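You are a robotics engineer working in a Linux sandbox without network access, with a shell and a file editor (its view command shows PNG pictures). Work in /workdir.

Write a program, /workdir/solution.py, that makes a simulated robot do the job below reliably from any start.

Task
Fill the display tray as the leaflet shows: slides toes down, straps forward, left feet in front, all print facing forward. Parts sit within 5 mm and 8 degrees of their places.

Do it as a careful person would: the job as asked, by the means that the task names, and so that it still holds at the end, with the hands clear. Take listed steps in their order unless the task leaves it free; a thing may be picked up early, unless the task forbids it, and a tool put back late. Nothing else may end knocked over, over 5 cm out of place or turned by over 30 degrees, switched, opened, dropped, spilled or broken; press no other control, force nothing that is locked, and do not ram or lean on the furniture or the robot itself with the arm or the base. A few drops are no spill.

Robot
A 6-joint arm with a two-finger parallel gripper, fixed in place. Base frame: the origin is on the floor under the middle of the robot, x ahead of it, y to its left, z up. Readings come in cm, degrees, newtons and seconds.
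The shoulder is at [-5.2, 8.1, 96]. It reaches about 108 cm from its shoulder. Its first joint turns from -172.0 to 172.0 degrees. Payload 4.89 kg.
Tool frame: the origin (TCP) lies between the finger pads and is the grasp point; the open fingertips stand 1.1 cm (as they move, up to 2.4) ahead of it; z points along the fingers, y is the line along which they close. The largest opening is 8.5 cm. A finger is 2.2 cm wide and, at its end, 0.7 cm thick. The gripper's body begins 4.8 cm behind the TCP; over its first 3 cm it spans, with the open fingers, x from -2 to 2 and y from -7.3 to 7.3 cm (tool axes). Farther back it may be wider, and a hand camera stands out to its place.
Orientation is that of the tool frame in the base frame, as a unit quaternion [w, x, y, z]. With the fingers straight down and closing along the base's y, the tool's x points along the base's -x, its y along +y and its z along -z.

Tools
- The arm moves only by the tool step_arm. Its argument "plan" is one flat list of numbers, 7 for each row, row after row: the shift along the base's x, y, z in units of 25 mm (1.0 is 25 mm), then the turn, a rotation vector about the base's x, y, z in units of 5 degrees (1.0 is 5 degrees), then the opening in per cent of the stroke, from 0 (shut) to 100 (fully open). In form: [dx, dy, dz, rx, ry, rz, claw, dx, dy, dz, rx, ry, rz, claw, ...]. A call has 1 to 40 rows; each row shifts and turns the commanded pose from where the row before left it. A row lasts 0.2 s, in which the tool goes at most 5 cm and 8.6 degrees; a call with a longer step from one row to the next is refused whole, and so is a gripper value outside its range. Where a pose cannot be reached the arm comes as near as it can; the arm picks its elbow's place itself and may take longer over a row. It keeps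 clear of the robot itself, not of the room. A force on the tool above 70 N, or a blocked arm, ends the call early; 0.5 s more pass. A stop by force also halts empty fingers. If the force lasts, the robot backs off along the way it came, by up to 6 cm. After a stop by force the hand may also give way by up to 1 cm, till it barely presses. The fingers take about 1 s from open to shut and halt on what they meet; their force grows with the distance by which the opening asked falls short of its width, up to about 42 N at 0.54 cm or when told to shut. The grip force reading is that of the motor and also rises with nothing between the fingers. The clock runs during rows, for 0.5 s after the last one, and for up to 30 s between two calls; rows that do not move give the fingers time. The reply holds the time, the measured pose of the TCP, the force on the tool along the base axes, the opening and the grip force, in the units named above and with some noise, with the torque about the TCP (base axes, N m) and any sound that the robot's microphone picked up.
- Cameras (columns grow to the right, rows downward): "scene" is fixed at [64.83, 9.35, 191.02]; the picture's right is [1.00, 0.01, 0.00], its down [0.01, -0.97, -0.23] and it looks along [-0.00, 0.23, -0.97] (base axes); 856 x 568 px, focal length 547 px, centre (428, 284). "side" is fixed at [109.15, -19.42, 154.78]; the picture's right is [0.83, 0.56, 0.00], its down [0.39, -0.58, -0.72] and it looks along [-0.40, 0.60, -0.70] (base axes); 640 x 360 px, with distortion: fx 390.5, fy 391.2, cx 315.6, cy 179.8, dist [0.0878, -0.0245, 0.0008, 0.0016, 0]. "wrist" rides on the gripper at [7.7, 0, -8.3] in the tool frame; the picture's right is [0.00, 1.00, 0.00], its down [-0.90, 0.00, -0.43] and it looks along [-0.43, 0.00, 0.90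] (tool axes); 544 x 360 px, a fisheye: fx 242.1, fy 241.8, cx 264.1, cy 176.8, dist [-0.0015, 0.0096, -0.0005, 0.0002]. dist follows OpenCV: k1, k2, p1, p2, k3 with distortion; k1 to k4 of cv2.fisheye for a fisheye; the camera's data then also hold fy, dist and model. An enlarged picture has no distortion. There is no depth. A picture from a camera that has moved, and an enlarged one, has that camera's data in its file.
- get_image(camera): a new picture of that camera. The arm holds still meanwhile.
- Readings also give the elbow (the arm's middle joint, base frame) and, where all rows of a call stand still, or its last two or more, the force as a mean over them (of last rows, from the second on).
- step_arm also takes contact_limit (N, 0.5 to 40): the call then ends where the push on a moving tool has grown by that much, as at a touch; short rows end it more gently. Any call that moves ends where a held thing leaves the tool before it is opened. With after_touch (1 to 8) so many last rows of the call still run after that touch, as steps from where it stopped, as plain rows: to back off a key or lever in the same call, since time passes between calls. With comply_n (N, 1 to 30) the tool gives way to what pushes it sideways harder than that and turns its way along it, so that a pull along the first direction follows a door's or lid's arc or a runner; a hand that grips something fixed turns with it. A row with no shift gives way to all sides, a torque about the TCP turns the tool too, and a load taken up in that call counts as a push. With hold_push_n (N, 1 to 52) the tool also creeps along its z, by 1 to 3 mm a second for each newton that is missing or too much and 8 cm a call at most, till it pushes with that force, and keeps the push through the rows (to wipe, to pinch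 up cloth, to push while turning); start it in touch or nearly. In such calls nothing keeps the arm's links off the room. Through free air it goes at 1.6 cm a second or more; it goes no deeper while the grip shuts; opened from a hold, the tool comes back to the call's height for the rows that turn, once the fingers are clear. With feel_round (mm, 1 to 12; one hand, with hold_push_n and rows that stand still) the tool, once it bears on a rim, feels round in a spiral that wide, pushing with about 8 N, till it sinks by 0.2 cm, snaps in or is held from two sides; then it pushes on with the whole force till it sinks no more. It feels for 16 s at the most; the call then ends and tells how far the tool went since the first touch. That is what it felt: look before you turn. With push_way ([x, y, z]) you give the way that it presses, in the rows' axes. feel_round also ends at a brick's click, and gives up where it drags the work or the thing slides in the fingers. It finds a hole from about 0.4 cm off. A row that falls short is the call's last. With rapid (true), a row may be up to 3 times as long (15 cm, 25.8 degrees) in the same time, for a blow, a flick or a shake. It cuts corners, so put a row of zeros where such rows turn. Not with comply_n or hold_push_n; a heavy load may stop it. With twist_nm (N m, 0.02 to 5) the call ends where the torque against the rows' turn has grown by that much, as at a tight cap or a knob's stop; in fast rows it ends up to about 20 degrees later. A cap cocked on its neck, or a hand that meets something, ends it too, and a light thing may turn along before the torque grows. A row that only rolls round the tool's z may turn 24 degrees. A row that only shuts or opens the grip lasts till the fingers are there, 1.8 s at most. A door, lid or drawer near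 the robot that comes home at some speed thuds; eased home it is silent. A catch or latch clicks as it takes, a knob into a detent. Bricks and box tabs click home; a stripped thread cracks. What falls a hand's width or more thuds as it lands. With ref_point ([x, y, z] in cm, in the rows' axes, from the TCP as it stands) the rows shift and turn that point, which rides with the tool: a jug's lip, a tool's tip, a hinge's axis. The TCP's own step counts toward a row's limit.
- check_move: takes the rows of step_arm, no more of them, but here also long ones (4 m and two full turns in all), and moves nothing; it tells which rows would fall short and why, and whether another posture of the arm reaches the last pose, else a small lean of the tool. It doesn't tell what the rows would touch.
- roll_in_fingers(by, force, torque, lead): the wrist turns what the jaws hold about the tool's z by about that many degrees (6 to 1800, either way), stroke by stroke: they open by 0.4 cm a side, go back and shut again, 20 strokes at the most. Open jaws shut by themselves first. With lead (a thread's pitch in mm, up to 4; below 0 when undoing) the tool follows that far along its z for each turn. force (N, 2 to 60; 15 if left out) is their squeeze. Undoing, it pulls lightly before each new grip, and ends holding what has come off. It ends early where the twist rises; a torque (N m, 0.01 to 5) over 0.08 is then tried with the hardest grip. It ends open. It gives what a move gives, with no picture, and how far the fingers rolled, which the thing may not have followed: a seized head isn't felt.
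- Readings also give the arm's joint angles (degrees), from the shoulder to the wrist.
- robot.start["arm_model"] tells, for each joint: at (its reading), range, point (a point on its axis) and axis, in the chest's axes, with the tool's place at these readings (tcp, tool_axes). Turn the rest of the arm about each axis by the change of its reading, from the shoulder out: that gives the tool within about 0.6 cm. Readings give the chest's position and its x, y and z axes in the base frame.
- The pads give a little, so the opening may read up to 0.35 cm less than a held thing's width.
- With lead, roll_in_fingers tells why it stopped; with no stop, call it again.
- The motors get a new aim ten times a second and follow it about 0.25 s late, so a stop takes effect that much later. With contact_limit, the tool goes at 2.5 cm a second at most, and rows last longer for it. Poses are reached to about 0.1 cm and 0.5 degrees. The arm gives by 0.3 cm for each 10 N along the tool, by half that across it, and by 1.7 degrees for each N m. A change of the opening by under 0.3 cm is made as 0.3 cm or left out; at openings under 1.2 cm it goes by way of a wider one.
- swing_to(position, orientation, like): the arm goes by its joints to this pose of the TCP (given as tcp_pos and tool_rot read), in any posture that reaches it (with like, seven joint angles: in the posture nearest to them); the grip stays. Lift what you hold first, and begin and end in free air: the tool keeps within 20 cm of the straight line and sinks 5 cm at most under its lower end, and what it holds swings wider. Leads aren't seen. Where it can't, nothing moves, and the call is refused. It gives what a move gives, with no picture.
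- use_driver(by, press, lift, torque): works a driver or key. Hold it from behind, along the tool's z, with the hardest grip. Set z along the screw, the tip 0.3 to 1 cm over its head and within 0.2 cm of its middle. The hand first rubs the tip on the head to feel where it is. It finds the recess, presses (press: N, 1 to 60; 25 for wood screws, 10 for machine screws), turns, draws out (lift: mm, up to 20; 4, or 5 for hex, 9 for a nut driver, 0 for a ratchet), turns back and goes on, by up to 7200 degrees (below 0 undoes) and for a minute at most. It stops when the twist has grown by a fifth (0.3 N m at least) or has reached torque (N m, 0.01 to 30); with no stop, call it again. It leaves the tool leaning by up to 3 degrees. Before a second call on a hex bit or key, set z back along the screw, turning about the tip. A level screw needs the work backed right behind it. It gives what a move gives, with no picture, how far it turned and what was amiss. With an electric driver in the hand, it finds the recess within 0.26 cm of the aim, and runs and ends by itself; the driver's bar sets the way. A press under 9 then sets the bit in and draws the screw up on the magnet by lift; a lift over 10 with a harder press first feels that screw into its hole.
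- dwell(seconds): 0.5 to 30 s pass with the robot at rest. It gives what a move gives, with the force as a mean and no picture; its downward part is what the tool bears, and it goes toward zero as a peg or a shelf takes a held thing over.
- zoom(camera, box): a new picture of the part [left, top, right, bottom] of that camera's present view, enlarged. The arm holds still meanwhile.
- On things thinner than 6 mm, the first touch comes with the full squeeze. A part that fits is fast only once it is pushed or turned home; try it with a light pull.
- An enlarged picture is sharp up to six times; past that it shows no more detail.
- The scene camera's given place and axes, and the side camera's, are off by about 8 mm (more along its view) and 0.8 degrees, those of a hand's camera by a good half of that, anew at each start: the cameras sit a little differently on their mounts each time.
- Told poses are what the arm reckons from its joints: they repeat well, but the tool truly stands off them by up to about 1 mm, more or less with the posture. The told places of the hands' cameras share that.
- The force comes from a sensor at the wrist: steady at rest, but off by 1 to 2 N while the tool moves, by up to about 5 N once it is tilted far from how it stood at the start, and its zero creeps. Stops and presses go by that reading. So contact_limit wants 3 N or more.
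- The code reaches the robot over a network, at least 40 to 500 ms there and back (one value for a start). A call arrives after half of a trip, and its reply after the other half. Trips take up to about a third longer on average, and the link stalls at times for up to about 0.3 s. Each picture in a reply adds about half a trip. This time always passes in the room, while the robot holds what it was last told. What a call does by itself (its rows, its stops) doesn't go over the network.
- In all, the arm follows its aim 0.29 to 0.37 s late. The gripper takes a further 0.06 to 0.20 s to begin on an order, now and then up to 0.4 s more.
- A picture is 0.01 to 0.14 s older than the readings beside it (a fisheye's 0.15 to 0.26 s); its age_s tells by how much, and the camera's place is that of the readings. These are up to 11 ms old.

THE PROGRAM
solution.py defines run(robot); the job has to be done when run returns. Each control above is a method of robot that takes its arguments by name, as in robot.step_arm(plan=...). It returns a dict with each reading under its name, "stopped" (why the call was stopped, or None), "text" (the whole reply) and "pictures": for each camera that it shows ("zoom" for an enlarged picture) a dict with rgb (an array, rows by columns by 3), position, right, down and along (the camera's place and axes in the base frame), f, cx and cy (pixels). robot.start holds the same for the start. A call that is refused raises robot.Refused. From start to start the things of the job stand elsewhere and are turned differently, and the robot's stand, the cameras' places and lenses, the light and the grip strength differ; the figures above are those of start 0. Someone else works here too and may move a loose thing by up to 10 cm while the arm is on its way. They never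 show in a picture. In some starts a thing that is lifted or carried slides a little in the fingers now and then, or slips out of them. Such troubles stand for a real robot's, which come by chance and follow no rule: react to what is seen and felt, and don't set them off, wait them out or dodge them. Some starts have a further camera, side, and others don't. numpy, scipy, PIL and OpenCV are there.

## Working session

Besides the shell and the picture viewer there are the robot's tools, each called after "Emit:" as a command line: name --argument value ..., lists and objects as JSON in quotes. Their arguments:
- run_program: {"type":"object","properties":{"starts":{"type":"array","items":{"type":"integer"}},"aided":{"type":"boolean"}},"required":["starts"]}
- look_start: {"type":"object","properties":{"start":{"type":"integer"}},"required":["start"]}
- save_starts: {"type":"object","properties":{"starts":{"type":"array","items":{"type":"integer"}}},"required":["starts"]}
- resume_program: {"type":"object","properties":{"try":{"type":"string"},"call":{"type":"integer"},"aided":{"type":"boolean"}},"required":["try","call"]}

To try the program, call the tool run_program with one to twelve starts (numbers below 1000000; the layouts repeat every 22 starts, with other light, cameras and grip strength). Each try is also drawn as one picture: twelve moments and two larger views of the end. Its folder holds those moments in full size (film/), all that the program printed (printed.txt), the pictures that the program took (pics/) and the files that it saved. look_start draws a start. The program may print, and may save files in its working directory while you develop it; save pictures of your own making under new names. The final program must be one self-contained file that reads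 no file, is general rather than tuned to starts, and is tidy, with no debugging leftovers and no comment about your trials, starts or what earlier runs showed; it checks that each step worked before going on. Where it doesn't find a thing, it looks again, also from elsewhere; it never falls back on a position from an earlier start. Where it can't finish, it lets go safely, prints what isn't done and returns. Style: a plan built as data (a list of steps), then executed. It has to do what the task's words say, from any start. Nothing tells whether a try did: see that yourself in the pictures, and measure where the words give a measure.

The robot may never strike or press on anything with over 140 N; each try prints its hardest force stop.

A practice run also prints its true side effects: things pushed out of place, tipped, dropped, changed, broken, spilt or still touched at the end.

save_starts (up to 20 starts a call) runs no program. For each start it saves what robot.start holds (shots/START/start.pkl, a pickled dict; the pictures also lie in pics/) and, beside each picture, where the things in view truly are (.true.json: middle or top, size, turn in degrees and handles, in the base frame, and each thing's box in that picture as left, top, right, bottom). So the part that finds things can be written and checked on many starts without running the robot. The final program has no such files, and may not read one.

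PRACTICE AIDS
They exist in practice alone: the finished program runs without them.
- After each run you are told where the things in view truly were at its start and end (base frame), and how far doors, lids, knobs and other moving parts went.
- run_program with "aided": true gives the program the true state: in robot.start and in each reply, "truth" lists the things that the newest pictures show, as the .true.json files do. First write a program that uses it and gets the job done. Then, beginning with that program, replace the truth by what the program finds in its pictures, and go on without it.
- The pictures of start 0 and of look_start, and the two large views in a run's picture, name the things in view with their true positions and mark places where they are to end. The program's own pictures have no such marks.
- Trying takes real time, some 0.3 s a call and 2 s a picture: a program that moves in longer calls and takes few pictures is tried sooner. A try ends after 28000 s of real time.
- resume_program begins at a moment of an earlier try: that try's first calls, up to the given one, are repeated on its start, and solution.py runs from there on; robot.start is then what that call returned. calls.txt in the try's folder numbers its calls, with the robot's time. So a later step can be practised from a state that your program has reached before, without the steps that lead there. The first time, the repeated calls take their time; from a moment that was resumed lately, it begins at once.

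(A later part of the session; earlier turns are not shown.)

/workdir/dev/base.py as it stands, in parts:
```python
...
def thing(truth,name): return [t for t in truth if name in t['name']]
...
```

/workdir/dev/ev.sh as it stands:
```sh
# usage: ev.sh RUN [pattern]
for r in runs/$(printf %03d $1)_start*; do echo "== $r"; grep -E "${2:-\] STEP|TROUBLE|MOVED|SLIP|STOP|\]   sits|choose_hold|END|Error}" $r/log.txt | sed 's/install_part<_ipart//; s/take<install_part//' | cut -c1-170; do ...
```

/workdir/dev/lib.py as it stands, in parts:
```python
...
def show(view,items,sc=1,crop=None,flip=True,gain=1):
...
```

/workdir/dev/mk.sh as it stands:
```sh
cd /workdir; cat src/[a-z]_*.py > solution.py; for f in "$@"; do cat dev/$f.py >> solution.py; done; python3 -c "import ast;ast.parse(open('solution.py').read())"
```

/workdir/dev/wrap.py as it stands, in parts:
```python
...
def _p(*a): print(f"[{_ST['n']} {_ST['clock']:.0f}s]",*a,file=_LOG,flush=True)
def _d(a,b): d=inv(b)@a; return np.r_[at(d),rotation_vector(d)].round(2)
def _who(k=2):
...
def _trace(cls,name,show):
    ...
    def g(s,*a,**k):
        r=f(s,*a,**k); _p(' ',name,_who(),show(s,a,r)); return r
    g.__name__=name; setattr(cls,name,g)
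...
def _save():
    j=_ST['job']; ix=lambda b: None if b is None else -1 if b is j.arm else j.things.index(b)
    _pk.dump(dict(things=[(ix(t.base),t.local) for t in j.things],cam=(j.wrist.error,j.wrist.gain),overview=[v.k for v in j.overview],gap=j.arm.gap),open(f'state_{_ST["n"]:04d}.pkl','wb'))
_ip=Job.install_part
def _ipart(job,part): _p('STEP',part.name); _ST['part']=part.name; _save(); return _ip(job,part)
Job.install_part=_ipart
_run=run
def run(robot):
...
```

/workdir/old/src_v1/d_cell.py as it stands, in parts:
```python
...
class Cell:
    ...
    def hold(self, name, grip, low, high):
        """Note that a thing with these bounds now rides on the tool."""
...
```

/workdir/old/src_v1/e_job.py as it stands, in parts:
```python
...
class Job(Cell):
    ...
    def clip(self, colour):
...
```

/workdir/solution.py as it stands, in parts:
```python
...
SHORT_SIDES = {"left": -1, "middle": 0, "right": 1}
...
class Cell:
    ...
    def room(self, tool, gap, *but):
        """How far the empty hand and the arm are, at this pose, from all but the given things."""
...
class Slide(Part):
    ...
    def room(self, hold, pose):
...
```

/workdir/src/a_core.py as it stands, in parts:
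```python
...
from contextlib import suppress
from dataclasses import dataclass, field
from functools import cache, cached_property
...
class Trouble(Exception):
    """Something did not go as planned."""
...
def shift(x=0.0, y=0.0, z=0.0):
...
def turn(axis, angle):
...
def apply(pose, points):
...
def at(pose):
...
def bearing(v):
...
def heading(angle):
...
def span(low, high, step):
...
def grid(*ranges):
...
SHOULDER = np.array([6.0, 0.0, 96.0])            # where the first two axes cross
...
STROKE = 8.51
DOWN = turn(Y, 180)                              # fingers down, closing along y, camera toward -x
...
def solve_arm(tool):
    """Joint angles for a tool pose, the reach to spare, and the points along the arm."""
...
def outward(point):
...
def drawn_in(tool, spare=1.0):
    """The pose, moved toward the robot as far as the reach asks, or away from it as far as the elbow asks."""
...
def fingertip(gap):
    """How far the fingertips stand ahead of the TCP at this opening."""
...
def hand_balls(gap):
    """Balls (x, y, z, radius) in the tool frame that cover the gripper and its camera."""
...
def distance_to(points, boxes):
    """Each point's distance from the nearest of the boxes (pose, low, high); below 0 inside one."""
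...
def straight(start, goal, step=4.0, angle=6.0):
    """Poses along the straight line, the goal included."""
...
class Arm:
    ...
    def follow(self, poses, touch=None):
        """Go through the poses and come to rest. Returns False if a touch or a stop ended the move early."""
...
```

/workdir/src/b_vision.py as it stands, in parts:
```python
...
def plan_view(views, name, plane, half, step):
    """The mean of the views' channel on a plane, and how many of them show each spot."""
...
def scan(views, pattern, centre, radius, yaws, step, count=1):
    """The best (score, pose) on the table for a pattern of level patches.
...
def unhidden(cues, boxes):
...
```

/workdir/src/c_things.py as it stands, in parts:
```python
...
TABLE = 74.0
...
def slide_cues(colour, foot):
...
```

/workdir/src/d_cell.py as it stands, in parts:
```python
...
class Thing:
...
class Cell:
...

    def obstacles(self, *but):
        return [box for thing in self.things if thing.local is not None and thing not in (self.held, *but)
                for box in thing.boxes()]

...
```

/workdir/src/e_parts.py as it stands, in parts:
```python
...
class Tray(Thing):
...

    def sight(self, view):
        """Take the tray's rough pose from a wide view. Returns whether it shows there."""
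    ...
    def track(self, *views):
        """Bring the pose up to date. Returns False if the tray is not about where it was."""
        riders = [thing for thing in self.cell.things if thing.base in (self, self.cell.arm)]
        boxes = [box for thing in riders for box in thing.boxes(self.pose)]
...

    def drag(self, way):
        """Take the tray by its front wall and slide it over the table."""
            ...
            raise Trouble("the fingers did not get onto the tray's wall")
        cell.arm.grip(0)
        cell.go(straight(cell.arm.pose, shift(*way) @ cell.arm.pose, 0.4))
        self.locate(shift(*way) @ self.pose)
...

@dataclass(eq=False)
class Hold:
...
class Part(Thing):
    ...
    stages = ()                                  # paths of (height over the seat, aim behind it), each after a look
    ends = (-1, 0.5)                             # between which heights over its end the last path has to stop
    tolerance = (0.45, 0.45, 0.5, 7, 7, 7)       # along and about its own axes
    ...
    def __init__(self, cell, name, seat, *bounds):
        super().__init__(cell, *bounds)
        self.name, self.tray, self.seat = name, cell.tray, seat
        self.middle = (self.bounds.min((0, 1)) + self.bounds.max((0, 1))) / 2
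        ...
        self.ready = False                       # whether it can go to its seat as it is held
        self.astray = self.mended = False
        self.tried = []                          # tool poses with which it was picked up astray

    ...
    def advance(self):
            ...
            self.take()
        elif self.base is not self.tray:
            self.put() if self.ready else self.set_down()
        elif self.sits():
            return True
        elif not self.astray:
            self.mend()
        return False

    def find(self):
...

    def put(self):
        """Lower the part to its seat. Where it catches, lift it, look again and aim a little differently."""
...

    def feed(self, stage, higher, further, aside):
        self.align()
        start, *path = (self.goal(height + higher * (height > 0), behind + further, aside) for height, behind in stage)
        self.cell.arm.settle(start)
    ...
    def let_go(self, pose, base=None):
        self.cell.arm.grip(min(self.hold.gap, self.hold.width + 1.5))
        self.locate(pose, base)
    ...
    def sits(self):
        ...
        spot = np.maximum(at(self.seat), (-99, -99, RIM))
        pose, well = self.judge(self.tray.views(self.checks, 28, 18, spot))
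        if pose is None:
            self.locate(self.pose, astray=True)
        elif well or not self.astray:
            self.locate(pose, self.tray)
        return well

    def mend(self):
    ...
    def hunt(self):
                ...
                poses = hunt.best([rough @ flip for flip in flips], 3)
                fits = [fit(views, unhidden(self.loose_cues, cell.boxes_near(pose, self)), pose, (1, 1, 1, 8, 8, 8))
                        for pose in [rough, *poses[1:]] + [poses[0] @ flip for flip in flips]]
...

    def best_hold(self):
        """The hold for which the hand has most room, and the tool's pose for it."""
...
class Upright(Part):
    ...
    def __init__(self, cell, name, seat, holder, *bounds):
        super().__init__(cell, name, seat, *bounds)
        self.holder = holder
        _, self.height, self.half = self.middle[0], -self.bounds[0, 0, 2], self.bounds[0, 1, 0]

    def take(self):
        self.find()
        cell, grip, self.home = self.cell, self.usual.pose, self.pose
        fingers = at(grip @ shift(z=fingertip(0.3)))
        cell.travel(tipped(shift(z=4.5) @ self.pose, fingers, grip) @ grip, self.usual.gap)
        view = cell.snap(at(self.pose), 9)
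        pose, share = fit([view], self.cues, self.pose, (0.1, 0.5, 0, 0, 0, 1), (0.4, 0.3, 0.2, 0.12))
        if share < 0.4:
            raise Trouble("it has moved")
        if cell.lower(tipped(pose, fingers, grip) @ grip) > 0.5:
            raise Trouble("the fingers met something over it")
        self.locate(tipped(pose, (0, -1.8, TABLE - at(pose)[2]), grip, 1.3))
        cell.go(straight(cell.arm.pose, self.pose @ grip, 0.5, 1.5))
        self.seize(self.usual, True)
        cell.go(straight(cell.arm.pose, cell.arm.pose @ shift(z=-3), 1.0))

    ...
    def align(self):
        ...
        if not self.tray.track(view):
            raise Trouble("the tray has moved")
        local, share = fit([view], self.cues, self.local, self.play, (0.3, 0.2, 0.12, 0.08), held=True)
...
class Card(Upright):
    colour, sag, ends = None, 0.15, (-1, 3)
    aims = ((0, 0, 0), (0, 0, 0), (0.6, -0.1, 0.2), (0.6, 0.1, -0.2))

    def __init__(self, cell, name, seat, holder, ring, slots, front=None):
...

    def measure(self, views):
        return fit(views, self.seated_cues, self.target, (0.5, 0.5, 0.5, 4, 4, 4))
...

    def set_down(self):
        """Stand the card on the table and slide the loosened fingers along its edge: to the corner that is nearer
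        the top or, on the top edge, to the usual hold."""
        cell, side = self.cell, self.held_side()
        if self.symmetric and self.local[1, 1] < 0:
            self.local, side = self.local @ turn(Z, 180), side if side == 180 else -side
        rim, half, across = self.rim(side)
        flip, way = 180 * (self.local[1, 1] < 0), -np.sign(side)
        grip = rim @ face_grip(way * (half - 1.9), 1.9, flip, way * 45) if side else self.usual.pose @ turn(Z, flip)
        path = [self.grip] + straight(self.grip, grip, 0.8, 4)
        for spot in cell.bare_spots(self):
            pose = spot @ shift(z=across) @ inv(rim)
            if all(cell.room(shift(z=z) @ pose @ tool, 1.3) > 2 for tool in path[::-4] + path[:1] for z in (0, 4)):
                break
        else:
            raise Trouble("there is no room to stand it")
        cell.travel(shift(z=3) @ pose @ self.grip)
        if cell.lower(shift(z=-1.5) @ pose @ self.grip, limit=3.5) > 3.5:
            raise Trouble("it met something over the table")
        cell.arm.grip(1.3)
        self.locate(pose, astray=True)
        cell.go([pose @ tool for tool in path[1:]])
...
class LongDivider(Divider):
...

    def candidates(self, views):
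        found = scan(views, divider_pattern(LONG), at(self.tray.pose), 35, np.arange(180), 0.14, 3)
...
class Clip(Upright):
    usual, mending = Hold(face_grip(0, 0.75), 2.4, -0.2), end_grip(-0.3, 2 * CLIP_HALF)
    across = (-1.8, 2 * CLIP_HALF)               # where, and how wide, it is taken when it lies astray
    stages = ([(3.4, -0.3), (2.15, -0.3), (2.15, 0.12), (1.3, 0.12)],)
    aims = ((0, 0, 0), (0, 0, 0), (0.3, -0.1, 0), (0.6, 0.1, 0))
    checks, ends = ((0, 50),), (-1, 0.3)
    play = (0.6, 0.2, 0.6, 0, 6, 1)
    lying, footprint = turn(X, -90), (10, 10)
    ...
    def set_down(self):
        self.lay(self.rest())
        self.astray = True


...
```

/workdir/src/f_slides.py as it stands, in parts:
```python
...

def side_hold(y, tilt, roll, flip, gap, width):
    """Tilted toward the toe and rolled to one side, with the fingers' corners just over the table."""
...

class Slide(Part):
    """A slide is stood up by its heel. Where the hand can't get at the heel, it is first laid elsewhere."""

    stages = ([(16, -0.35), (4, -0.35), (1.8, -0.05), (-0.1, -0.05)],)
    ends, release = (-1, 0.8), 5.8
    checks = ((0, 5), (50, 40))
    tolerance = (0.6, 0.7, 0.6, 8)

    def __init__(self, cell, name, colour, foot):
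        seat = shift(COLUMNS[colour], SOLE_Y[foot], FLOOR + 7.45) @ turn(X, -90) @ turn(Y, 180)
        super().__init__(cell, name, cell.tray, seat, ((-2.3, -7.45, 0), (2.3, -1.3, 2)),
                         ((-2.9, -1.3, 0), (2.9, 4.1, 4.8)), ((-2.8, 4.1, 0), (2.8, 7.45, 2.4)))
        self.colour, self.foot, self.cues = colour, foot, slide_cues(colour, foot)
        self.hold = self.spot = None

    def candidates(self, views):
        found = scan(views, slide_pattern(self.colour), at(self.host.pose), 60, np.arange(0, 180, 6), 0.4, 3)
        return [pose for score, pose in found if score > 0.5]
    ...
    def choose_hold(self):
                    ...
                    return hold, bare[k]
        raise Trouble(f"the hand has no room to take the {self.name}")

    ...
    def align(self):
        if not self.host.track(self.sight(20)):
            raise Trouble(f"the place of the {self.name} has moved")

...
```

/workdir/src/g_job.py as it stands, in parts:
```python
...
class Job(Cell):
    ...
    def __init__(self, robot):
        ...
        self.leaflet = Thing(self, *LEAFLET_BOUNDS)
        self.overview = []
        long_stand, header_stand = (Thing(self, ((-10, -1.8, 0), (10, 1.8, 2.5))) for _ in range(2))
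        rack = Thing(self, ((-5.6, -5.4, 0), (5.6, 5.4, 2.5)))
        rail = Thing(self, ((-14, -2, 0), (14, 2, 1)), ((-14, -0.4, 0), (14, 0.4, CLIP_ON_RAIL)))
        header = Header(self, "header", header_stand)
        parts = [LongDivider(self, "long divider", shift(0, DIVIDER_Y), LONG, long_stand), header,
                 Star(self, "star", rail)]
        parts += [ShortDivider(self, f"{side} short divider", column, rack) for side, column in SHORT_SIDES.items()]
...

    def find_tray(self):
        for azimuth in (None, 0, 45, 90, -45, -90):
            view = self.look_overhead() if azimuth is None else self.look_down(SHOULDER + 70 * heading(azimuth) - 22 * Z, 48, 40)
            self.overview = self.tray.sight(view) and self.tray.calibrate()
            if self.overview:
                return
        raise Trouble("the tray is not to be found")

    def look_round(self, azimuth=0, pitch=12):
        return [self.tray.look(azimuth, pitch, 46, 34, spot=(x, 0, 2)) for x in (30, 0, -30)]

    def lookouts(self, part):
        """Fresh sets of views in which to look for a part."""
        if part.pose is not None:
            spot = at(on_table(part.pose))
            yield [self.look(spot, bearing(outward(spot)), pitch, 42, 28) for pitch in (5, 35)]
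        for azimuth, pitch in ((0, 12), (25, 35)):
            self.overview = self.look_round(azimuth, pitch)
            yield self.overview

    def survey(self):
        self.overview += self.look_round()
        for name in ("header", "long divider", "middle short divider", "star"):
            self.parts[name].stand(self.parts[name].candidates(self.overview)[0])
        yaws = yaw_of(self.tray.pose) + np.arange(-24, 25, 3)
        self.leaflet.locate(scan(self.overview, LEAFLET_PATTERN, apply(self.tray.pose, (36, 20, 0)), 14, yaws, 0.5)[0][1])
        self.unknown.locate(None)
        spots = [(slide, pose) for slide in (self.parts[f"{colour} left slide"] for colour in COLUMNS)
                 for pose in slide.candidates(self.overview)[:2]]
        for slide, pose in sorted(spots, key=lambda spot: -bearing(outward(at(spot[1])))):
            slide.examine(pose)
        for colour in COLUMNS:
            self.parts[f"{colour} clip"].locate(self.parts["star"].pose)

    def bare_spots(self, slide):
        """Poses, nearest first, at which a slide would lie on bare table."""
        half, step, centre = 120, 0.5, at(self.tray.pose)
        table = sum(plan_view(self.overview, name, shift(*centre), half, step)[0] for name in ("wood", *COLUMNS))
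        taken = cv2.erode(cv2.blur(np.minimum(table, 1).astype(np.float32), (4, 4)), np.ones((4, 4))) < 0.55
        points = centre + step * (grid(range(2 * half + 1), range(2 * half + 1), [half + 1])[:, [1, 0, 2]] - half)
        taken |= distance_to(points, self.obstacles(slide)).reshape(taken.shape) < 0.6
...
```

```bash
cd /workdir; python3 - <<'E'
def sub(f,a,b,n=1):
    s=open(f).read(); assert s.count(a)>=1,(f,a); open(f,'w').write(s.replace(a,b) if n==0 else s.replace(a,b,n))
f='src/e_parts.py'
sub(f,"2.4, -0.2)","2.4, 0.7)",0)
sub(f,"self.cell.arm.grip(min(self.hold.gap, self.hold.width + 1.5))","self.cell.arm.grip(self.hold.width + self.release)")
sub(f,'''    ends = (-1, 0.5)                             # between''','''    aims = ((0, 0), (0, 0), (-0.1, 0), (0.1, 0))  # further behind and aside, try by try
    release = 1.5                                # by how much the fingers open there
    ends = (-1, 0.5)                             # between''')
sub(f,'''    aims = ((0, 0, 0), (0, 0, 0), (0.6, -0.1, 0.2), (0.6, 0.1, -0.2))
''','''    aims = ((0, 0), (0, 0.25), (0, -0.25), (-0.1, 0), (0.1, 0))
''')
sub(f,'''    aims = ((0, 0, 0), (0, 0, 0), (0.3, -0.1, 0), (0.6, 0.1, 0))
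    checks, ends = ((0, 50),), (-1, 0.3)
''','''    checks, ends, release = ((0, 50),), (-1, 0.3), 0.6
''')
sub(f,"def feed(self, stage, higher, further, aside):","def feed(self, stage, further, aside):")
sub(f,"self.goal(height + higher * (height > 0), behind + further, aside)","self.goal(height, behind + further, aside)")
sub(f,'''        self.holder = holder
        _, self.height, self.half = self.middle[0], -self.bounds[0, 0, 2], self.bounds[0, 1, 0]
''','''        self.holder, self.half, self.height = holder, self.bounds[..., 0].max(), -self.bounds[..., 2].min()
''')
sub(f,'''        cell, side = self.cell, self.held_side()
        if self.symmetric and self.local[1, 1] < 0:
            self.local, side = self.local @ turn(Z, 180), side if side == 180 else -side
''','''        if self.symmetric and self.local[1, 1] < 0:
            self.local = self.local @ turn(Z, 180)
        cell, side = self.cell, self.held_side()
''')
sub(f,'''    def best_hold(self):''','''    def leaves_room(self, grip, gap):
        """Whether the open hand stays clear of the part itself."""
        balls = hand_balls(gap)
        return all(distance_to(apply(grip, balls[:, :3]), [(np.eye(4), *box) for box in self.bounds]) > balls[:, 3])

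    def best_hold(self):''')
sub(f,'''    def drag(self, way):''','''    def views(self, angles, distance, radius, spot=(0, 0, RIM)):
        """Views of a spot of the tray, with the tray's pose brought up to date."""
        for _ in range(2):
            views = [self.look(*pair, distance, radius, spot=spot) for pair in angles]
            if self.track(*views):
                break
            self.find()
        return views

    def drag(self, way):''')
sub(f,'''        cell.arm.grip(0)
        cell.go(straight(cell.arm.pose, shift(*way)''','''        cell.arm.grip(0)
        cell.go(straight(cell.arm.pose, shift(*way)''')
sub(f,"self.cell.boxes_near","self.cell.boxes_near") if False else None
sub(f,"unhidden(self.loose_cues, cell.boxes_near(pose, self))","unhidden(self.loose_cues, cell.obstacles(self, seen_from=pose))")
sub(f,'''        riders = [thing for thing in self.cell.things if thing.base in (self, self.cell.arm)]''','''        riders = [thing for thing in self.cell.things if thing.base in (self, self.cell.arm)]''')
f='src/d_cell.py'
sub(f,'''    def obstacles(self, *but):
        return [box for thing in self.things if thing.local is not None and thing not in (self.held, *but)
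                for box in thing.boxes()]''','''    def obstacles(self, *but, seen_from=np.eye(4)):
        but = (self.held, *but)
        return [box for thing in self.things if thing.local is not None and thing not in but
                for box in thing.boxes(seen_from)]''')
sub('src/a_core.py',"import dataclass, field","import dataclass, field, replace")

f='src/f_slides.py'
s=open(f).read()
i=s.index('@dataclass(eq=False)'); j=s.index('def side_hold'); s=s[:i]+s[j:]
s=s.replace("self.host","self.tray")
i=s.index('class Slide(Part)'); j=s.index('    def candidates(self')
s=s[:i]+'''class Slide(Part):
    """A slide is stood up by its heel. Where the hand can't get at the heel, it is first laid elsewhere."""

    stages = ([(16, -0.35), (4, -0.35), (1.8, 0.1), (-0.1, 0.1)],)
    ends, checks = (-1, 1.6), ((0, 5), (50, 40))
    tolerance = (0.6, 0.7, 0.6, 8, 8, 8)
    mending, footprint = HEEL_HOLDS[0], (7, 16.5)

    def __init__(self, cell, name, colour, foot):
        seat = shift(COLUMNS[colour], SOLE_Y[foot], FLOOR + 7.45) @ turn(X, -90) @ turn(Y, 180)
        super().__init__(cell, name, seat, ((-2.3, -7.45, 0), (2.3, -1.3, 2)),
                         ((-2.9, -1.3, 0), (2.9, 4.1, 4.8)), ((-2.8, 4.1, 0), (2.8, 7.45, 2.4)))
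        self.colour, self.foot, self.appearance = colour, foot, slide_appearance(colour, foot)
        self.cues = self.loose_cues = slide_cues(colour, foot)
        self.spot = None                         # where it is to be laid

'''+s[j:]
s=s.replace('''        if self.base is self.tray:
            return HEEL_HOLDS[0], None
        self.find()
''','')
s=s.replace('''        raise Trouble(f"the hand has no room to take the {self.name}")''','''        self.astray = True
        raise Trouble("the hand has no room to take it")''')
i=s.index('    def take(self):'); j=s.index('    def sight(self')
s=s[:i]+'''    def take(self):
        self.find()
        cell, (hold, self.spot) = self.cell, self.choose_hold()
        cell.travel(drawn_in(shift(z=6) @ self.pose @ hold.pose), hold.gap)
        pose, share = fit([cell.snap(at(self.pose), 12)], self.cues, self.pose, (0.5, 0.5, 0, 0, 0, 3))
        if share < 0.25 or norm(at(pose) - at(self.pose)) > 0.7:
            raise Trouble("it has moved")
        if cell.lower(self.pose @ hold.pose, limit=6) > 0.5:
            self.astray = True
            raise Trouble("the fingers met something over it")
        self.seize(hold, self.spot is None)
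        cell.rise(6)
        self.sight()

'''+s[j:]
s=s.replace('''raise Trouble(f"the place of the {self.name} has moved")''','''raise Trouble("the tray has moved")''')
i=s.index('    def put(self):'); j=s.index('    def measure(self')
s=s[:i]+'''    def set_down(self):
        spot, self.spot = self.spot, None
        self.lay(self.rest() if spot is None else spot)

    def lies_well(self):
        return self.pose[2, 2] > 0.97 and at(self.pose)[2] < TABLE + 0.6 and bool(self.ease() > -0.3)

    @cached_property
    def holds(self):
        """Across the heel, the middle and the toe, and across the heel's thickness, from all round."""
        places = [(shift(0, y, 1) @ turn(Y, roll), gap, width, abs(y) / 25 + abs(roll) / 100)
                  for y, gap, width in ((-4.6, 6.0, 4.3), (1.0, 7.4, 5.55), (5.2, 7.2, 5.4)) for roll in (0, 20, -20)]
        places += [(shift(0, -4.8, 1) @ turn(Y, 90), 4.0, 1.9, 0.3)]
        holds = []
        for (place, gap, width, cost), tilt, flip in product(places, range(0, 360, 15), (0, 180)):
            pose = place @ turn(X, tilt) @ DOWN @ turn(Z, 90 + flip) @ shift(z=0.9 - fingertip(width))
            if self.leaves_room(pose, gap) and self.laid(pose):
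                holds.append(Hold(pose, gap, width, cost + self.laid(pose)[0][0] / 12))
        return holds

'''+s[j:]
open(f,'w').write(s)

f='src/g_job.py'
sub(f,'''LongDivider(self, "long divider", shift(0, DIVIDER_Y), LONG, long_stand), header,
                 Star(self, "star", rail)]''','''LongDivider(self, "long divider", long_stand), Header(self, "header", header_stand),
                 Star(self, "star", rail)]''')
sub(f,'''        header = Header(self, "header", header_stand)
''','')
s=open(f).read()
i=s.index('    def find_tray'); 
s=s[:i]+'''    def find_tray(self):
        for azimuth in (None, 0, 45, 90, -45, -90):
            if azimuth is None:
                view = self.look_overhead()
            else:
                view = self.look_down(SHOULDER + 70 * heading(azimuth) - 22 * Z, 48, 40)
            self.overview = self.tray.sight(view) and self.tray.calibrate()
            if self.overview:
                return True
        raise Trouble("the tray is not to be found")

    def look_round(self, azimuth=0, pitch=12):
        return [self.tray.look(azimuth, pitch, 46, 34, spot=(x, 0, 2)) for x in (30, 0, -30)]

    def lookouts(self, part):
        """Fresh sets of views in which to look for a part."""
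        if part.pose is not None:
            yield self.look_about(at(on_table(part.pose)), (0, 10), 35, 42, 28)
        for azimuth, pitch in ((0, 12), (25, 35)):
            self.overview = self.look_round(azimuth, pitch)
            yield self.overview

    def survey(self):
        self.overview += self.look_round()
        for name in ("header", "long divider", "middle short divider", "star"):
            self.parts[name].stand(self.parts[name].candidates(self.overview)[0])
        behind, yaws = apply(self.tray.pose, (36, 20, 0)), yaw_of(self.tray.pose) + span(-24, 24, 3)
        self.leaflet.locate(scan(self.overview, LEAFLET_PATTERN, behind, 14, yaws, 0.5)[0][1])
        self.unknown.locate(None)
        spots = [(slide, pose) for slide in (self.parts[f"{colour} left slide"] for colour in COLUMNS)
                 for pose in slide.candidates(self.overview)[:2]]
        for slide, pose in sorted(spots, key=lambda spot: -bearing(outward(at(spot[1])))):
            slide.examine(pose)
        for colour in COLUMNS:
            self.parts[f"{colour} clip"].locate(self.parts["star"].pose)
        return True

    def bare_spots(self, part):
        """Poses, nearest first, at which a part's footprint lies on bare table."""
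        half, step, centre = 120, 0.5, at(self.tray.pose)
        table = sum(plan_view(self.overview, name, shift(*centre), half, step)[0] for name in ("wood", *COLUMNS))
        taken = cv2.erode(cv2.blur(np.minimum(table, 1).astype(np.float32), (4, 4)), np.ones((4, 4))) < 0.55
        points = centre + step * (grid(range(2 * half + 1), range(2 * half + 1), [half])[:, [1, 0, 2]] - half)
        taken |= distance_to(points + 0.5 * Z, self.obstacles(part)).reshape(taken.shape) < 0.6
        spots, place = [], apply(part.pose, part.middle)
        for swing in range(-165, 181, 15):
            yaw, footprint = yaw_of(self.tray.pose) + swing, np.zeros((61, 61), np.uint8)
            cv2.fillConvexPoly(footprint, np.int32(cv2.boxPoints(((30.5, 30.5), np.divide(part.footprint, step), yaw))), 1)
            bare = cv2.dilate(taken.astype(np.uint8), footprint, borderValue=1)[::4, ::4] == 0
            spots += [(norm(point - place) + abs(swing) / 8, shift(*point) @ turn(Z, yaw))
                      for point in points.reshape(*taken.shape, 3)[::4, ::4][bare]]
        return [pose for _, pose in sorted(spots, key=lambda item: item[0])]

    def draw_tray_near(self):
        """Slide the tray toward the robot if the header or the star could not be reached in their places."""
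        tray, divider = self.tray, self.parts["long divider"]
        lack = 0.6 - min(solve_arm(shift(z=part.stages[-1][0][0]) @ part.target @ part.usual.pose)[1]
                         for part in (self.parts["header"], self.parts["star"]))
        if lack > 0:
            boxes, inward = self.obstacles(tray, divider, divider.holder), bearing(-outward(at(tray.pose)))
            points = apply(tray.pose, tray.points(1.5))
            ways = [(lack + 0.4) / np.cos(np.radians(a)) * heading(inward + a) for a in (0, 12, -12, 24, -24)]
            tray.drag(max(ways, key=lambda way: min(2.5, distance_to(points + way, boxes).min())))
        return lack <= 0

    def install(self, *names):
        """Put these parts in their places, the easiest first."""
        waiting = [self.parts[name] for name in names]
        while waiting:
            part = max(waiting, key=lambda part: part.ease())
            self.persist(part.advance, part.name)
            waiting.remove(part)

    def review(self):
        """Look over the filled tray, and see again to each part that doesn't seem to sit well."""
        views = self.tray.views(((-50, 40), (0, 5), (0, 50), (50, 40)), 36, 22)
        self.install(*(name for name, part in self.parts.items()
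                       if not isinstance(part, Divider) and not part.judge(views)[1]))

    def persist(self, step, name):
        """Repeat a step till it reports that it is done, recovering after each trouble."""
        troubles, upset = ["it does not come out right"], False
        for _ in range(STEPS):
            try:
                if upset:
                    self.recover()
                upset = False
                if step():
                    return
            except Trouble as trouble:
                troubles, upset = troubles + [trouble], True
                if len(troubles) > TROUBLES:
                    break
        raise Trouble(f"{name}: {troubles[-1]}")

    def note_loss(self):
        """Feel whether the fingers still hold their part. If not, it is astray."""
        part = self.held
        if part:
            with suppress(EmptyHand):
                return self.arm.grip(0)
            part.locate(part.pose, astray=True)
        self.arm.grip(max(self.arm.gap, min(self.arm.width + 1.5, STROKE)))

    def recover(self):
        """After a trouble: get clear, and find the tray again."""
        self.note_loss()
        self.arm.follow([drawn_in(pose) for pose in straight(self.arm.pose, shift(z=6) @ self.arm.pose, 1.5)], touch=15)
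        if self.unknown.pose is None:
            self.tray.find()

    def give_up(self):
        """Set down whatever the fingers hold, on bare table if it can be, and lift the hand clear."""
        self.note_loss()
        if part := self.held:
            with suppress(Trouble):
                way = next((at(spot) - apply(part.pose, part.middle) for spot in self.bare_spots(part)), np.zeros(3))
                self.travel(drawn_in(shift(*way[:2], 4 - part.height_at(part.pose)) @ self.arm.pose))
            with suppress(Trouble):
                self.lower(shift(z=-part.height_at(part.pose)) @ self.arm.pose)
            part.locate(part.pose)
            self.arm.grip(STROKE)
        with suppress(Trouble):
            self.rise(10)


STEPS, TROUBLES = 30, 7
PLAN = [
    ("find the tray", Job.persist, [Job.find_tray]),
]
'''
open(f,'w').write(s)
E
```

```text
(no output)
```

```bash
cd /workdir; python3 - <<'E'
def sub(f,a,b,n=1):
    s=open(f).read(); assert s.count(a)>=1,(f,a); open(f,'w').write(s.replace(a,b) if n==0 else s.replace(a,b,n))
f='src/g_job.py'
sub(f,"            if self.overview:\n                return True\n","            if self.overview:\n                return\n")
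sub(f,'''self.parts["star"].pose)
        return True
''','''self.parts["star"].pose)
''')
s=open(f).read()
i=s.index('    def draw_tray_near'); j=s.index('    def note_loss')
s=s[:i]+'''    def draw_tray_near(self):
        """Slide the tray toward the robot if the header or the star could not be reached in their places."""
        tray, divider = self.tray, self.parts["long divider"]
        for _ in range(3):
            lack = 0.6 - min(solve_arm(shift(z=part.stages[-1][0][0]) @ part.target @ part.usual.pose)[1]
                             for part in (self.parts["header"], self.parts["star"]))
            if lack <= 0:
                return
            boxes, inward = self.obstacles(tray, divider, divider.holder), bearing(-outward(at(tray.pose)))
            points = apply(tray.pose, tray.points(1.5))
            ways = [(lack + 0.4) / np.cos(np.radians(a)) * heading(inward + a) for a in (0, 12, -12, 24, -24)]
            tray.drag(max(ways, key=lambda way: min(2.5, distance_to(points + way, boxes).min())))
        raise Trouble("the tray stays out of reach")

    def install(self, *names):
        """Put those of these parts in their places that aren't there yet, the easiest first."""
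        while waiting := [self.parts[name] for name in names if not self.parts[name].done]:
            if self.busy_with not in waiting:
                self.busy_with = max(waiting, key=lambda part: part.ease())
            if not any(self.busy_with.advance() for _ in range(12)):
                raise Trouble("it does not sit well")
            self.busy_with = None

    def review(self):
        """Look over the filled tray, and mark each part that doesn't seem to sit well as not done."""
        views = self.tray.views(((-50, 40), (0, 5), (0, 50), (50, 40)), 36, 22)
        for part in self.parts.values():
            part.done = isinstance(part, Divider) or part.judge(views)[1]

    def persist(self, action, arguments):
        """Do a step of the plan, and take it up again after each trouble. Returns the last trouble if it fails."""
        trouble = None
        for _ in range(TRIES):
            try:
                if trouble:
                    self.recover()
                return action(self, *arguments)
            except Trouble as error:
                trouble = f"{self.busy_with.name}: {error}" if self.busy_with else str(error)
        return trouble

'''+s[j:s.index('STEPS, TROUBLES')]+'''TRIES = 9
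SHORT_DIVIDERS = [f"{side} short divider" for side in SHORT_SIDES]
RIGHT_FEET, LEFT_FEET, CLIPS = ([f"{colour} {kind}" for colour in COLUMNS] for kind in ("right slide", "left slide", "clip"))
PLAN = [
    ("find the tray", Job.find_tray, []),
    ("find the parts", Job.survey, []),
    ("long divider", Job.install, ["long divider"]),
    ("tray within reach", Job.draw_tray_near, []),
    ("short dividers", Job.install, SHORT_DIVIDERS),
    ("right feet in the back row", Job.install, RIGHT_FEET),
    ("left feet in the front row", Job.install, LEFT_FEET),
    ("size clips", Job.install, CLIPS),
    ("header", Job.install, ["header"]),
    ("star", Job.install, ["star"]),
    ("look over the tray", Job.review, []),
    ("put right what has shifted", Job.install, RIGHT_FEET + LEFT_FEET + CLIPS + ["header", "star"]),
]


def run(robot):
    job = Job(robot)
    for number, (_, action, arguments) in enumerate(PLAN):
        if trouble := job.persist(action, arguments):
            job.give_up()
            print(f"Stopped ({trouble}). Not done: {', '.join(step[0] for step in PLAN[number:])}.")
            return
    print("The tray is filled.")
'''
s=s.replace("        self.overview = []\n","        self.overview, self.busy_with = [], None\n")
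s=s.replace('''            with suppress(EmptyHand):
                return self.arm.grip(0)
            part.locate(part.pose, astray=True)
''','''            with suppress(EmptyHand):
                self.arm.grip(0)
                return
            part.locate(part.pose, astray=True)
''')
open(f,'w').write(s)
f='src/e_parts.py'
sub(f,"        self.astray = self.mended = False\n","        self.astray = self.mended = self.done = False\n")
sub(f,'''        elif self.base is not self.tray:
            self.put() if self.ready else self.set_down()
        elif self.sits():
            return True
        elif not self.astray:
            self.mend()
        return False
''','''        elif self.base is not self.tray and self.ready:
            self.put()
        elif self.base is not self.tray:
            self.set_down()
        elif not self.sits() and not self.astray:
            self.mend()
        return self.done
''')
sub(f,'''        pose, well = self.judge(self.tray.views(self.checks, 28, 18, spot))
        if pose is None:
            self.locate(self.pose, astray=True)
        elif well or not self.astray:
            self.locate(pose, self.tray)
        return well
''','''        pose, self.done = self.judge(self.tray.views(self.checks, 28, 18, spot))
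        if pose is None:
            self.locate(self.pose, astray=True)
        elif self.done or not self.astray:
            self.locate(pose, self.tray)
        return self.done
''')
# dev logging
f='dev/wrap.py'
sub(f,'''_ip=Job.install_part
def _ipart(job,part): _p('STEP',part.name); _ST['part']=part.name; _save(); return _ip(job,part)
Job.install_part=_ipart
''','''_ip=Part.advance
def _ipart(part):
    if _ST.get('part')!=part.name: _p('STEP',part.name); _ST['part']=part.name
    _save(); return _ip(part)
Part.advance=_ipart
def _terr(s):
    c=apply(s.pose,s.middle); key=s.name.replace(' slide','-foot').replace(' clip',' size').split()[-2:]
    T=[t for v in _ST['views'][-4:] for t in v['truth'] or [] if all(k in t['name'] for k in key)]
    t=min(T,key=lambda t:norm(t['centre']-c)) if T else None
    return f"at {apply(inv(s.tray.pose),c).round(1)} tilt {np.degrees(np.arccos(np.clip(s.pose[2,2],-1,1))):.0f} true {t and t['tilt']} err {t and apply(inv(s.pose),t['centre'])-s.middle}"
_trace(Part,'hunt',lambda s,a,r:_terr(s))
_trace(Part,'best_hold',lambda s,a,r:f"cost {r[0].cost:.2f} gap {r[0].gap:.1f} tip {at(r[0].pose@shift(z=2.4)).round(1)} way {r[0].pose[:3,2].round(2)} world {r[1][:3,2].round(2)} room {s.cell.room(r[1],r[0].gap,s):.1f}")
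_trace(Part,'mend',lambda s,a,r:s.mended)
_trace(Part,'rest',lambda s,a,r:f"{apply(inv(s.tray.pose),at(r)).round(1)} z {r[:3,2].round(2)}")
_trace(Card,'held_side',lambda s,a,r:r)
_trace(Part,'judge',lambda s,a,r:f"{s.name} {r[1]} {None if r[0] is None else _d(r[0],s.target)}" if 'review' in _who(3) else '')
''')
sub(f,"r=f(s,*a,**k); _p(' ',name,_who(),show(s,a,r)); return r","r=f(s,*a,**k); t=show(s,a,r)\n        if t!='': _p(' ',name,_who(),t)\n        return r")
sub(f,"things=[(ix(t.base),t.local) for t in j.things],","things=[(ix(t.base),t.local) for t in j.things],flags=[{k:getattr(t,k) for k in ('astray','done','home','ready') if hasattr(t,k)} for t in j.things],")
sub('dev/ev.sh',"choose_hold|END","choose_hold|hunt|best_hold|mend|INJECT|held_side|judge.*False|END")
sub('dev/ev.sh',"s/install_part<_ipart//; s/take<install_part//","s/advance<_ipart//; s/take<advance//; s/rescue<advance//")
E
cat src/g_job.py | sed -n 1,25p; sh dev/mk.sh wrap; python3 -m pyflakes solution.py 2>/dev/null | head; awk 'length>120{print FILENAME": "FNR": "length}' src/*.py | wc -l
```

```text
# ----------------------------------------------------------------------------------------- the job

class Job(Cell):
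    """The tray, the parts and the steps that fill it."""

    def __init__(self, robot):
        super().__init__(robot)
        self.tray = Tray(self)
        self.unknown = Thing(self, ((-130, -130, 0), (130, 130, 18)))
        self.unknown.locate(shift(z=TABLE))
        self.leaflet = Thing(self, *LEAFLET_BOUNDS)
        self.overview, self.busy_with = [], None
        long_stand, header_stand = (Thing(self, ((-10, -1.8, 0), (10, 1.8, 2.5))) for _ in range(2))
        rack = Thing(self, ((-5.6, -5.4, 0), (5.6, 5.4, 2.5)))
        rail = Thing(self, ((-14, -2, 0), (14, 2, 1)), ((-14, -0.4, 0), (14, 0.4, CLIP_ON_RAIL)))
        parts = [LongDivider(self, "long divider", long_stand), Header(self, "header", header_stand),
                 Star(self, "star", rail)]
        parts += [ShortDivider(self, f"{side} short divider", column, rack) for side, column in SHORT_SIDES.items()]
        parts += [Slide(self, f"{colour} {foot} slide", colour, foot) for colour in COLUMNS for foot in SOLE_Y]
        parts += [Clip(self, f"{colour} clip", colour, shift(x, WALL / 2 - TRAY_Y, RIM), rail)
                  for colour, x in COLUMNS.items()]
        self.parts = {part.name: part for part in parts}

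14
```

```bash
cd /workdir && wc -l src/*.py solution.py && cat dev/mk.sh && cat src/a_core.py
```

```text
   244 src/a_core.py
   370 src/b_vision.py
   235 src/c_things.py
   144 src/d_cell.py
   650 src/e_parts.py
   135 src/f_slides.py
   177 src/g_job.py
  2054 solution.py
  4009 total
cd /workdir; cat src/[a-z]_*.py > solution.py; for f in "$@"; do cat dev/$f.py >> solution.py; done; python3 -c "import ast;ast.parse(open('solution.py').read())"
"""Fill the display tray as the leaflet shows.

The job is the list PLAN at the end of this file. Each step finds its part with the cameras, takes
it, puts it in its place and looks whether it sits there.
Lengths are in cm, angles in degrees, and poses are 4 x 4 matrices in the base frame.
"""
from contextlib import suppress
from dataclasses import dataclass, field, replace
from functools import cache, cached_property
from itertools import product

import cv2
import numpy as np
from numpy.linalg import inv, norm
from scipy.ndimage import map_coordinates
from scipy.spatial.transform import Rotation


class Trouble(Exception):
    """Something did not go as planned."""


class EmptyHand(Trouble):
    """The fingers were told to shut, and hold nothing."""


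# ---------------------------------------------------------------------------------------- poses

X, Y, Z = np.eye(3)


def unit(v):
    return v / np.maximum(norm(v, axis=-1, keepdims=True), 1e-9)


def frame(origin, axes):
    pose = np.eye(4)
    pose[:3, :3], pose[:3, 3] = axes, origin
    return pose


def shift(x=0.0, y=0.0, z=0.0):
    return frame((x, y, z), np.eye(3))


def turn(axis, angle):
    return frame((0, 0, 0), cv2.Rodrigues(np.radians(angle) * np.asarray(axis, float))[0])


def nudge(six):
    """The pose given by a shift and a rotation vector."""
    return shift(*six[:3]) @ turn(six[3:6], 1)


def rotation_vector(pose):
    return Rotation.from_matrix(pose[:3, :3]).as_rotvec(degrees=True)


def apply(pose, points):
    return np.asarray(points, float) @ pose[:3, :3].T + pose[:3, 3]


def about(point, pose):
    """The same change of pose, made about a point."""
    return shift(*point) @ pose @ inv(shift(*point))


def at(pose):
    return pose[:3, 3]


def bearing(v):
    return np.degrees(np.arctan2(v[1], v[0]))


def heading(angle):
    return turn(Z, angle)[:3, 0]


def corners(low, high):
    return np.array(list(product(*zip(low, high))), float)


def span(low, high, step):
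    return np.linspace(low, high, int(np.ceil((high - low) / step - 1e-6)) + 1)


def grid(*ranges):
    return np.stack(np.meshgrid(*ranges, indexing="ij"), -1).reshape(-1, len(ranges)).astype(float)


# ------------------------------------------------------------------------------------------ arm

SHOULDER = np.array([6.0, 0.0, 96.0])            # where the first two axes cross
UPPER_ARM, FOREARM, SIDE_STEP, WRIST, HAND = 42.5, 39.2, 13.4, 10.0, 24.21
JOINT_RANGE = np.array([(-168, 168), (-9, 110), (0, 161), (-63, 270), (20, 160), (-173, 173)])
STROKE = 8.51
DOWN = turn(Y, 180)                              # fingers down, closing along y, camera toward -x
CAMERA = np.array([7.7, 0.0, -8.26])             # in the tool frame
CAMERA_TILT = 25.5


def solve_arm(tool):
    """Joint angles for a tool pose, the reach to spare, and the points along the arm."""
    along = tool[:3, 2]
    wrist = at(tool) - HAND * along - SHOULDER
    q1 = bearing(wrist) - np.degrees(np.arcsin(min(1, SIDE_STEP / norm(wrist[:2]))))
    out, side = heading(q1), heading(q1 + 90)
    link = unit(np.cross(along, side))
    knuckle = wrist - WRIST * link
    ahead, up = knuckle @ out, knuckle[2]
    stretch = np.hypot(ahead, up)
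    q3 = np.arccos(np.clip((stretch**2 - UPPER_ARM**2 - FOREARM**2) / (2 * UPPER_ARM * FOREARM), -1, 1))
    q2 = np.arctan2(ahead, up) - np.arctan2(FOREARM * np.sin(q3), UPPER_ARM + FOREARM * np.cos(q3))
    q4 = q2 + q3 - np.arctan2(-link[2], link @ out)
    q5 = np.arccos(along @ side)
    q6 = np.arctan2(np.cross(tool[:3, 0], link) @ along, -link @ tool[:3, 0])
    elbow = UPPER_ARM * (np.sin(q2) * out + np.cos(q2) * Z)
    chain = [elbow, knuckle - (SIDE_STEP - 0.7) * side, knuckle + side, knuckle, wrist, wrist + 10 * along]
    return np.r_[q1, np.degrees([q2, q3, q4, q5, q6])], UPPER_ARM + FOREARM - stretch, SHOULDER + chain


def tool_axes(q):
    return (turn(Z, q[0]) @ turn(Y, q[1] + q[2] - q[3]) @ turn(X, 90 - q[4]) @ DOWN @ turn(Z, q[5]))[:3, :3]


def reachable(tool, spare=0.5):
    q, left, _ = solve_arm(tool)
    return left >= spare and bool(np.all((q >= JOINT_RANGE[:, 0]) & (q <= JOINT_RANGE[:, 1])))


def outward(point):
    return unit((point - SHOULDER) * (1, 1, 0))


def drawn_in(tool, spare=1.0):
    """The pose, moved toward the robot as far as the reach asks, or away from it as far as the elbow asks."""
    for _ in range(12):
        q, left, _ = solve_arm(tool)
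        if left >= spare and q[1] >= JOINT_RANGE[1, 0]:
            break
        tool = shift(*outward(at(tool)) * (left - spare - 0.05 if left < spare else 2)) @ tool
    return tool


def fingertip(gap):
    """How far the fingertips stand ahead of the TCP at this opening."""
    return np.sqrt(5.75**2 - (gap / 2 - 0.57) ** 2) - 3.3


def hand_balls(gap):
    """Balls (x, y, z, radius) in the tool frame that cover the gripper and its camera."""
    tip, pad = fingertip(gap), gap / 2
    finger = [(x, pad + 0.35, tip - 0.35, 0.35) for x in (-0.8, 0, 0.8)]
    finger += [(x, pad + 0.6, tip - back, 0.65) for x in (-0.5, 0.5) for back in (1.5, 2.8)]
    finger += [(0, pad + 1.2, tip - 4.2, 1.3), (0, pad + 1.8, tip - 5.6, 1.5)]
    finger += [(x, y, -6.6, 1.6) for x in (-0.5, 0.5) for y in (1.2, 3.3, 4.7 + gap / 9)]
    body = [(0, 0, -9.5, 4.0), (0, 0, -13, 4.2), (4.5, 0, -11.5, 2.2), (8.3, 0, -9.7, 2.7)]
    return np.vstack([finger, np.array(finger) * (1, -1, 1, 1), body])


def distance_to(points, boxes):
    """Each point's distance from the nearest of the boxes (pose, low, high); below 0 inside one."""
    poses, low, high = (np.array(column) for column in zip(*boxes))
    local = (points - poses[:, None, :3, 3]) @ poses[:, :3, :3]
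    excess = np.maximum(low[:, None] - local, local - high[:, None])
    return np.min(norm(np.maximum(excess, 0), axis=2) + np.minimum(excess.max(2), 0), axis=0)


def clearance(tool, balls, boxes):
    """The least distance to the boxes from the arm and from balls that ride on the tool."""
    chain = solve_arm(tool)[2]
    links = np.linspace(chain[:-1], chain[1:], 6).reshape(-1, 3)
    radii = np.r_[balls[:, 3], np.full(len(links), 5.0)]
    return np.min(distance_to(np.vstack([apply(tool, balls[:, :3]), links]), boxes) - radii)


def straight(start, goal, step=4.0, angle=6.0):
    """Poses along the straight line, the goal included."""
    rotation = rotation_vector(goal @ inv(start))
    count = int(max(1, np.ceil(norm(at(goal) - at(start)) / step), np.ceil(norm(rotation) / angle)))
    return [frame(at(start) + t * (at(goal) - at(start)), (turn(rotation, t) @ start)[:3, :3])
            for t in np.arange(1, count + 1) / count]


def sweep_round(start, goal):
    """Poses along an arc round the robot, on which the wrist's joints turn evenly."""
    def polar(tool):
        offset = at(tool) - SHOULDER
        return np.r_[bearing(offset), norm(offset[:2]), offset[2], solve_arm(tool)[0]]

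    a, b = polar(start), polar(goal)
    change = abs(b - a)
    turning = change[3] + abs((b - a)[4:7] @ (1, 1, -1)) + change[7] + change[8]
    count = int(max(1, change[0] / 3, norm(change[1:3]) / 3.5, turning / 8) + 1)
    stations = np.linspace(a, b, count + 1)[1:-1]
    return [drawn_in(frame(SHOULDER + s[1] * heading(s[0]) + s[2] * Z, tool_axes(s[3:]))) for s in stations] + [goal]


class Arm:
    """Moves the tool and keeps the newest readings."""

    def __init__(self, robot):
        self.robot = robot
        self._read(robot.start)
        self.gap = min(self.width, STROKE)

    def _read(self, reply):
        w, x, y, z = reply["tool_rot"]
        self.pose = frame(reply["tcp_pos"], Rotation.from_quat([x, y, z, w]).as_matrix())
        self.width = reply["width"]
        self.force = np.array(reply.get("mean force", reply["wrist_force"]), float)
        self.stopped = reply["stopped"]

    def follow(self, poses, touch=None):
        """Go through the poses and come to rest. Returns False if a touch or a stop ended the move early."""
        rows, last = [], self.pose
        for pose in poses:
            for part in straight(last, pose, 4.8, 8.4):
                rows.append((np.r_[(at(part) - at(last)) / 2.5, rotation_vector(part @ inv(last)) / 5], part))
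                last = part
        rows += [(np.zeros(6), last)] * 2
        options = {"contact_limit": float(touch)} if touch else {}
        for first in range(0, len(rows), 40):
            batch = rows[first:first + 40]
            plan = [float(value) for row, _ in batch for value in (*row, 100 * self.gap / STROKE)]
            self._read(self.robot.step_arm(plan=plan, **options))
            if self.gap == 0 and self.width < 0.15:
                raise EmptyHand("it is not in the fingers")
            if self.stopped or norm(at(self.pose) - at(batch[-1][1])) > 0.7:
                return False
        return True

    def settle(self, goal):
        """Go to a pose close by, and take out the error that the readings show."""
        for _ in range(4):
            if norm(at(self.pose) - at(goal)) < 0.04 and norm(rotation_vector(goal @ inv(self.pose))) < 0.25:
                break
            self.follow(straight(self.pose, goal, 1.5))

    def grip(self, gap):
        self.gap = float(np.clip(gap, 0, STROKE))
        self.follow([])
        return self.width
```

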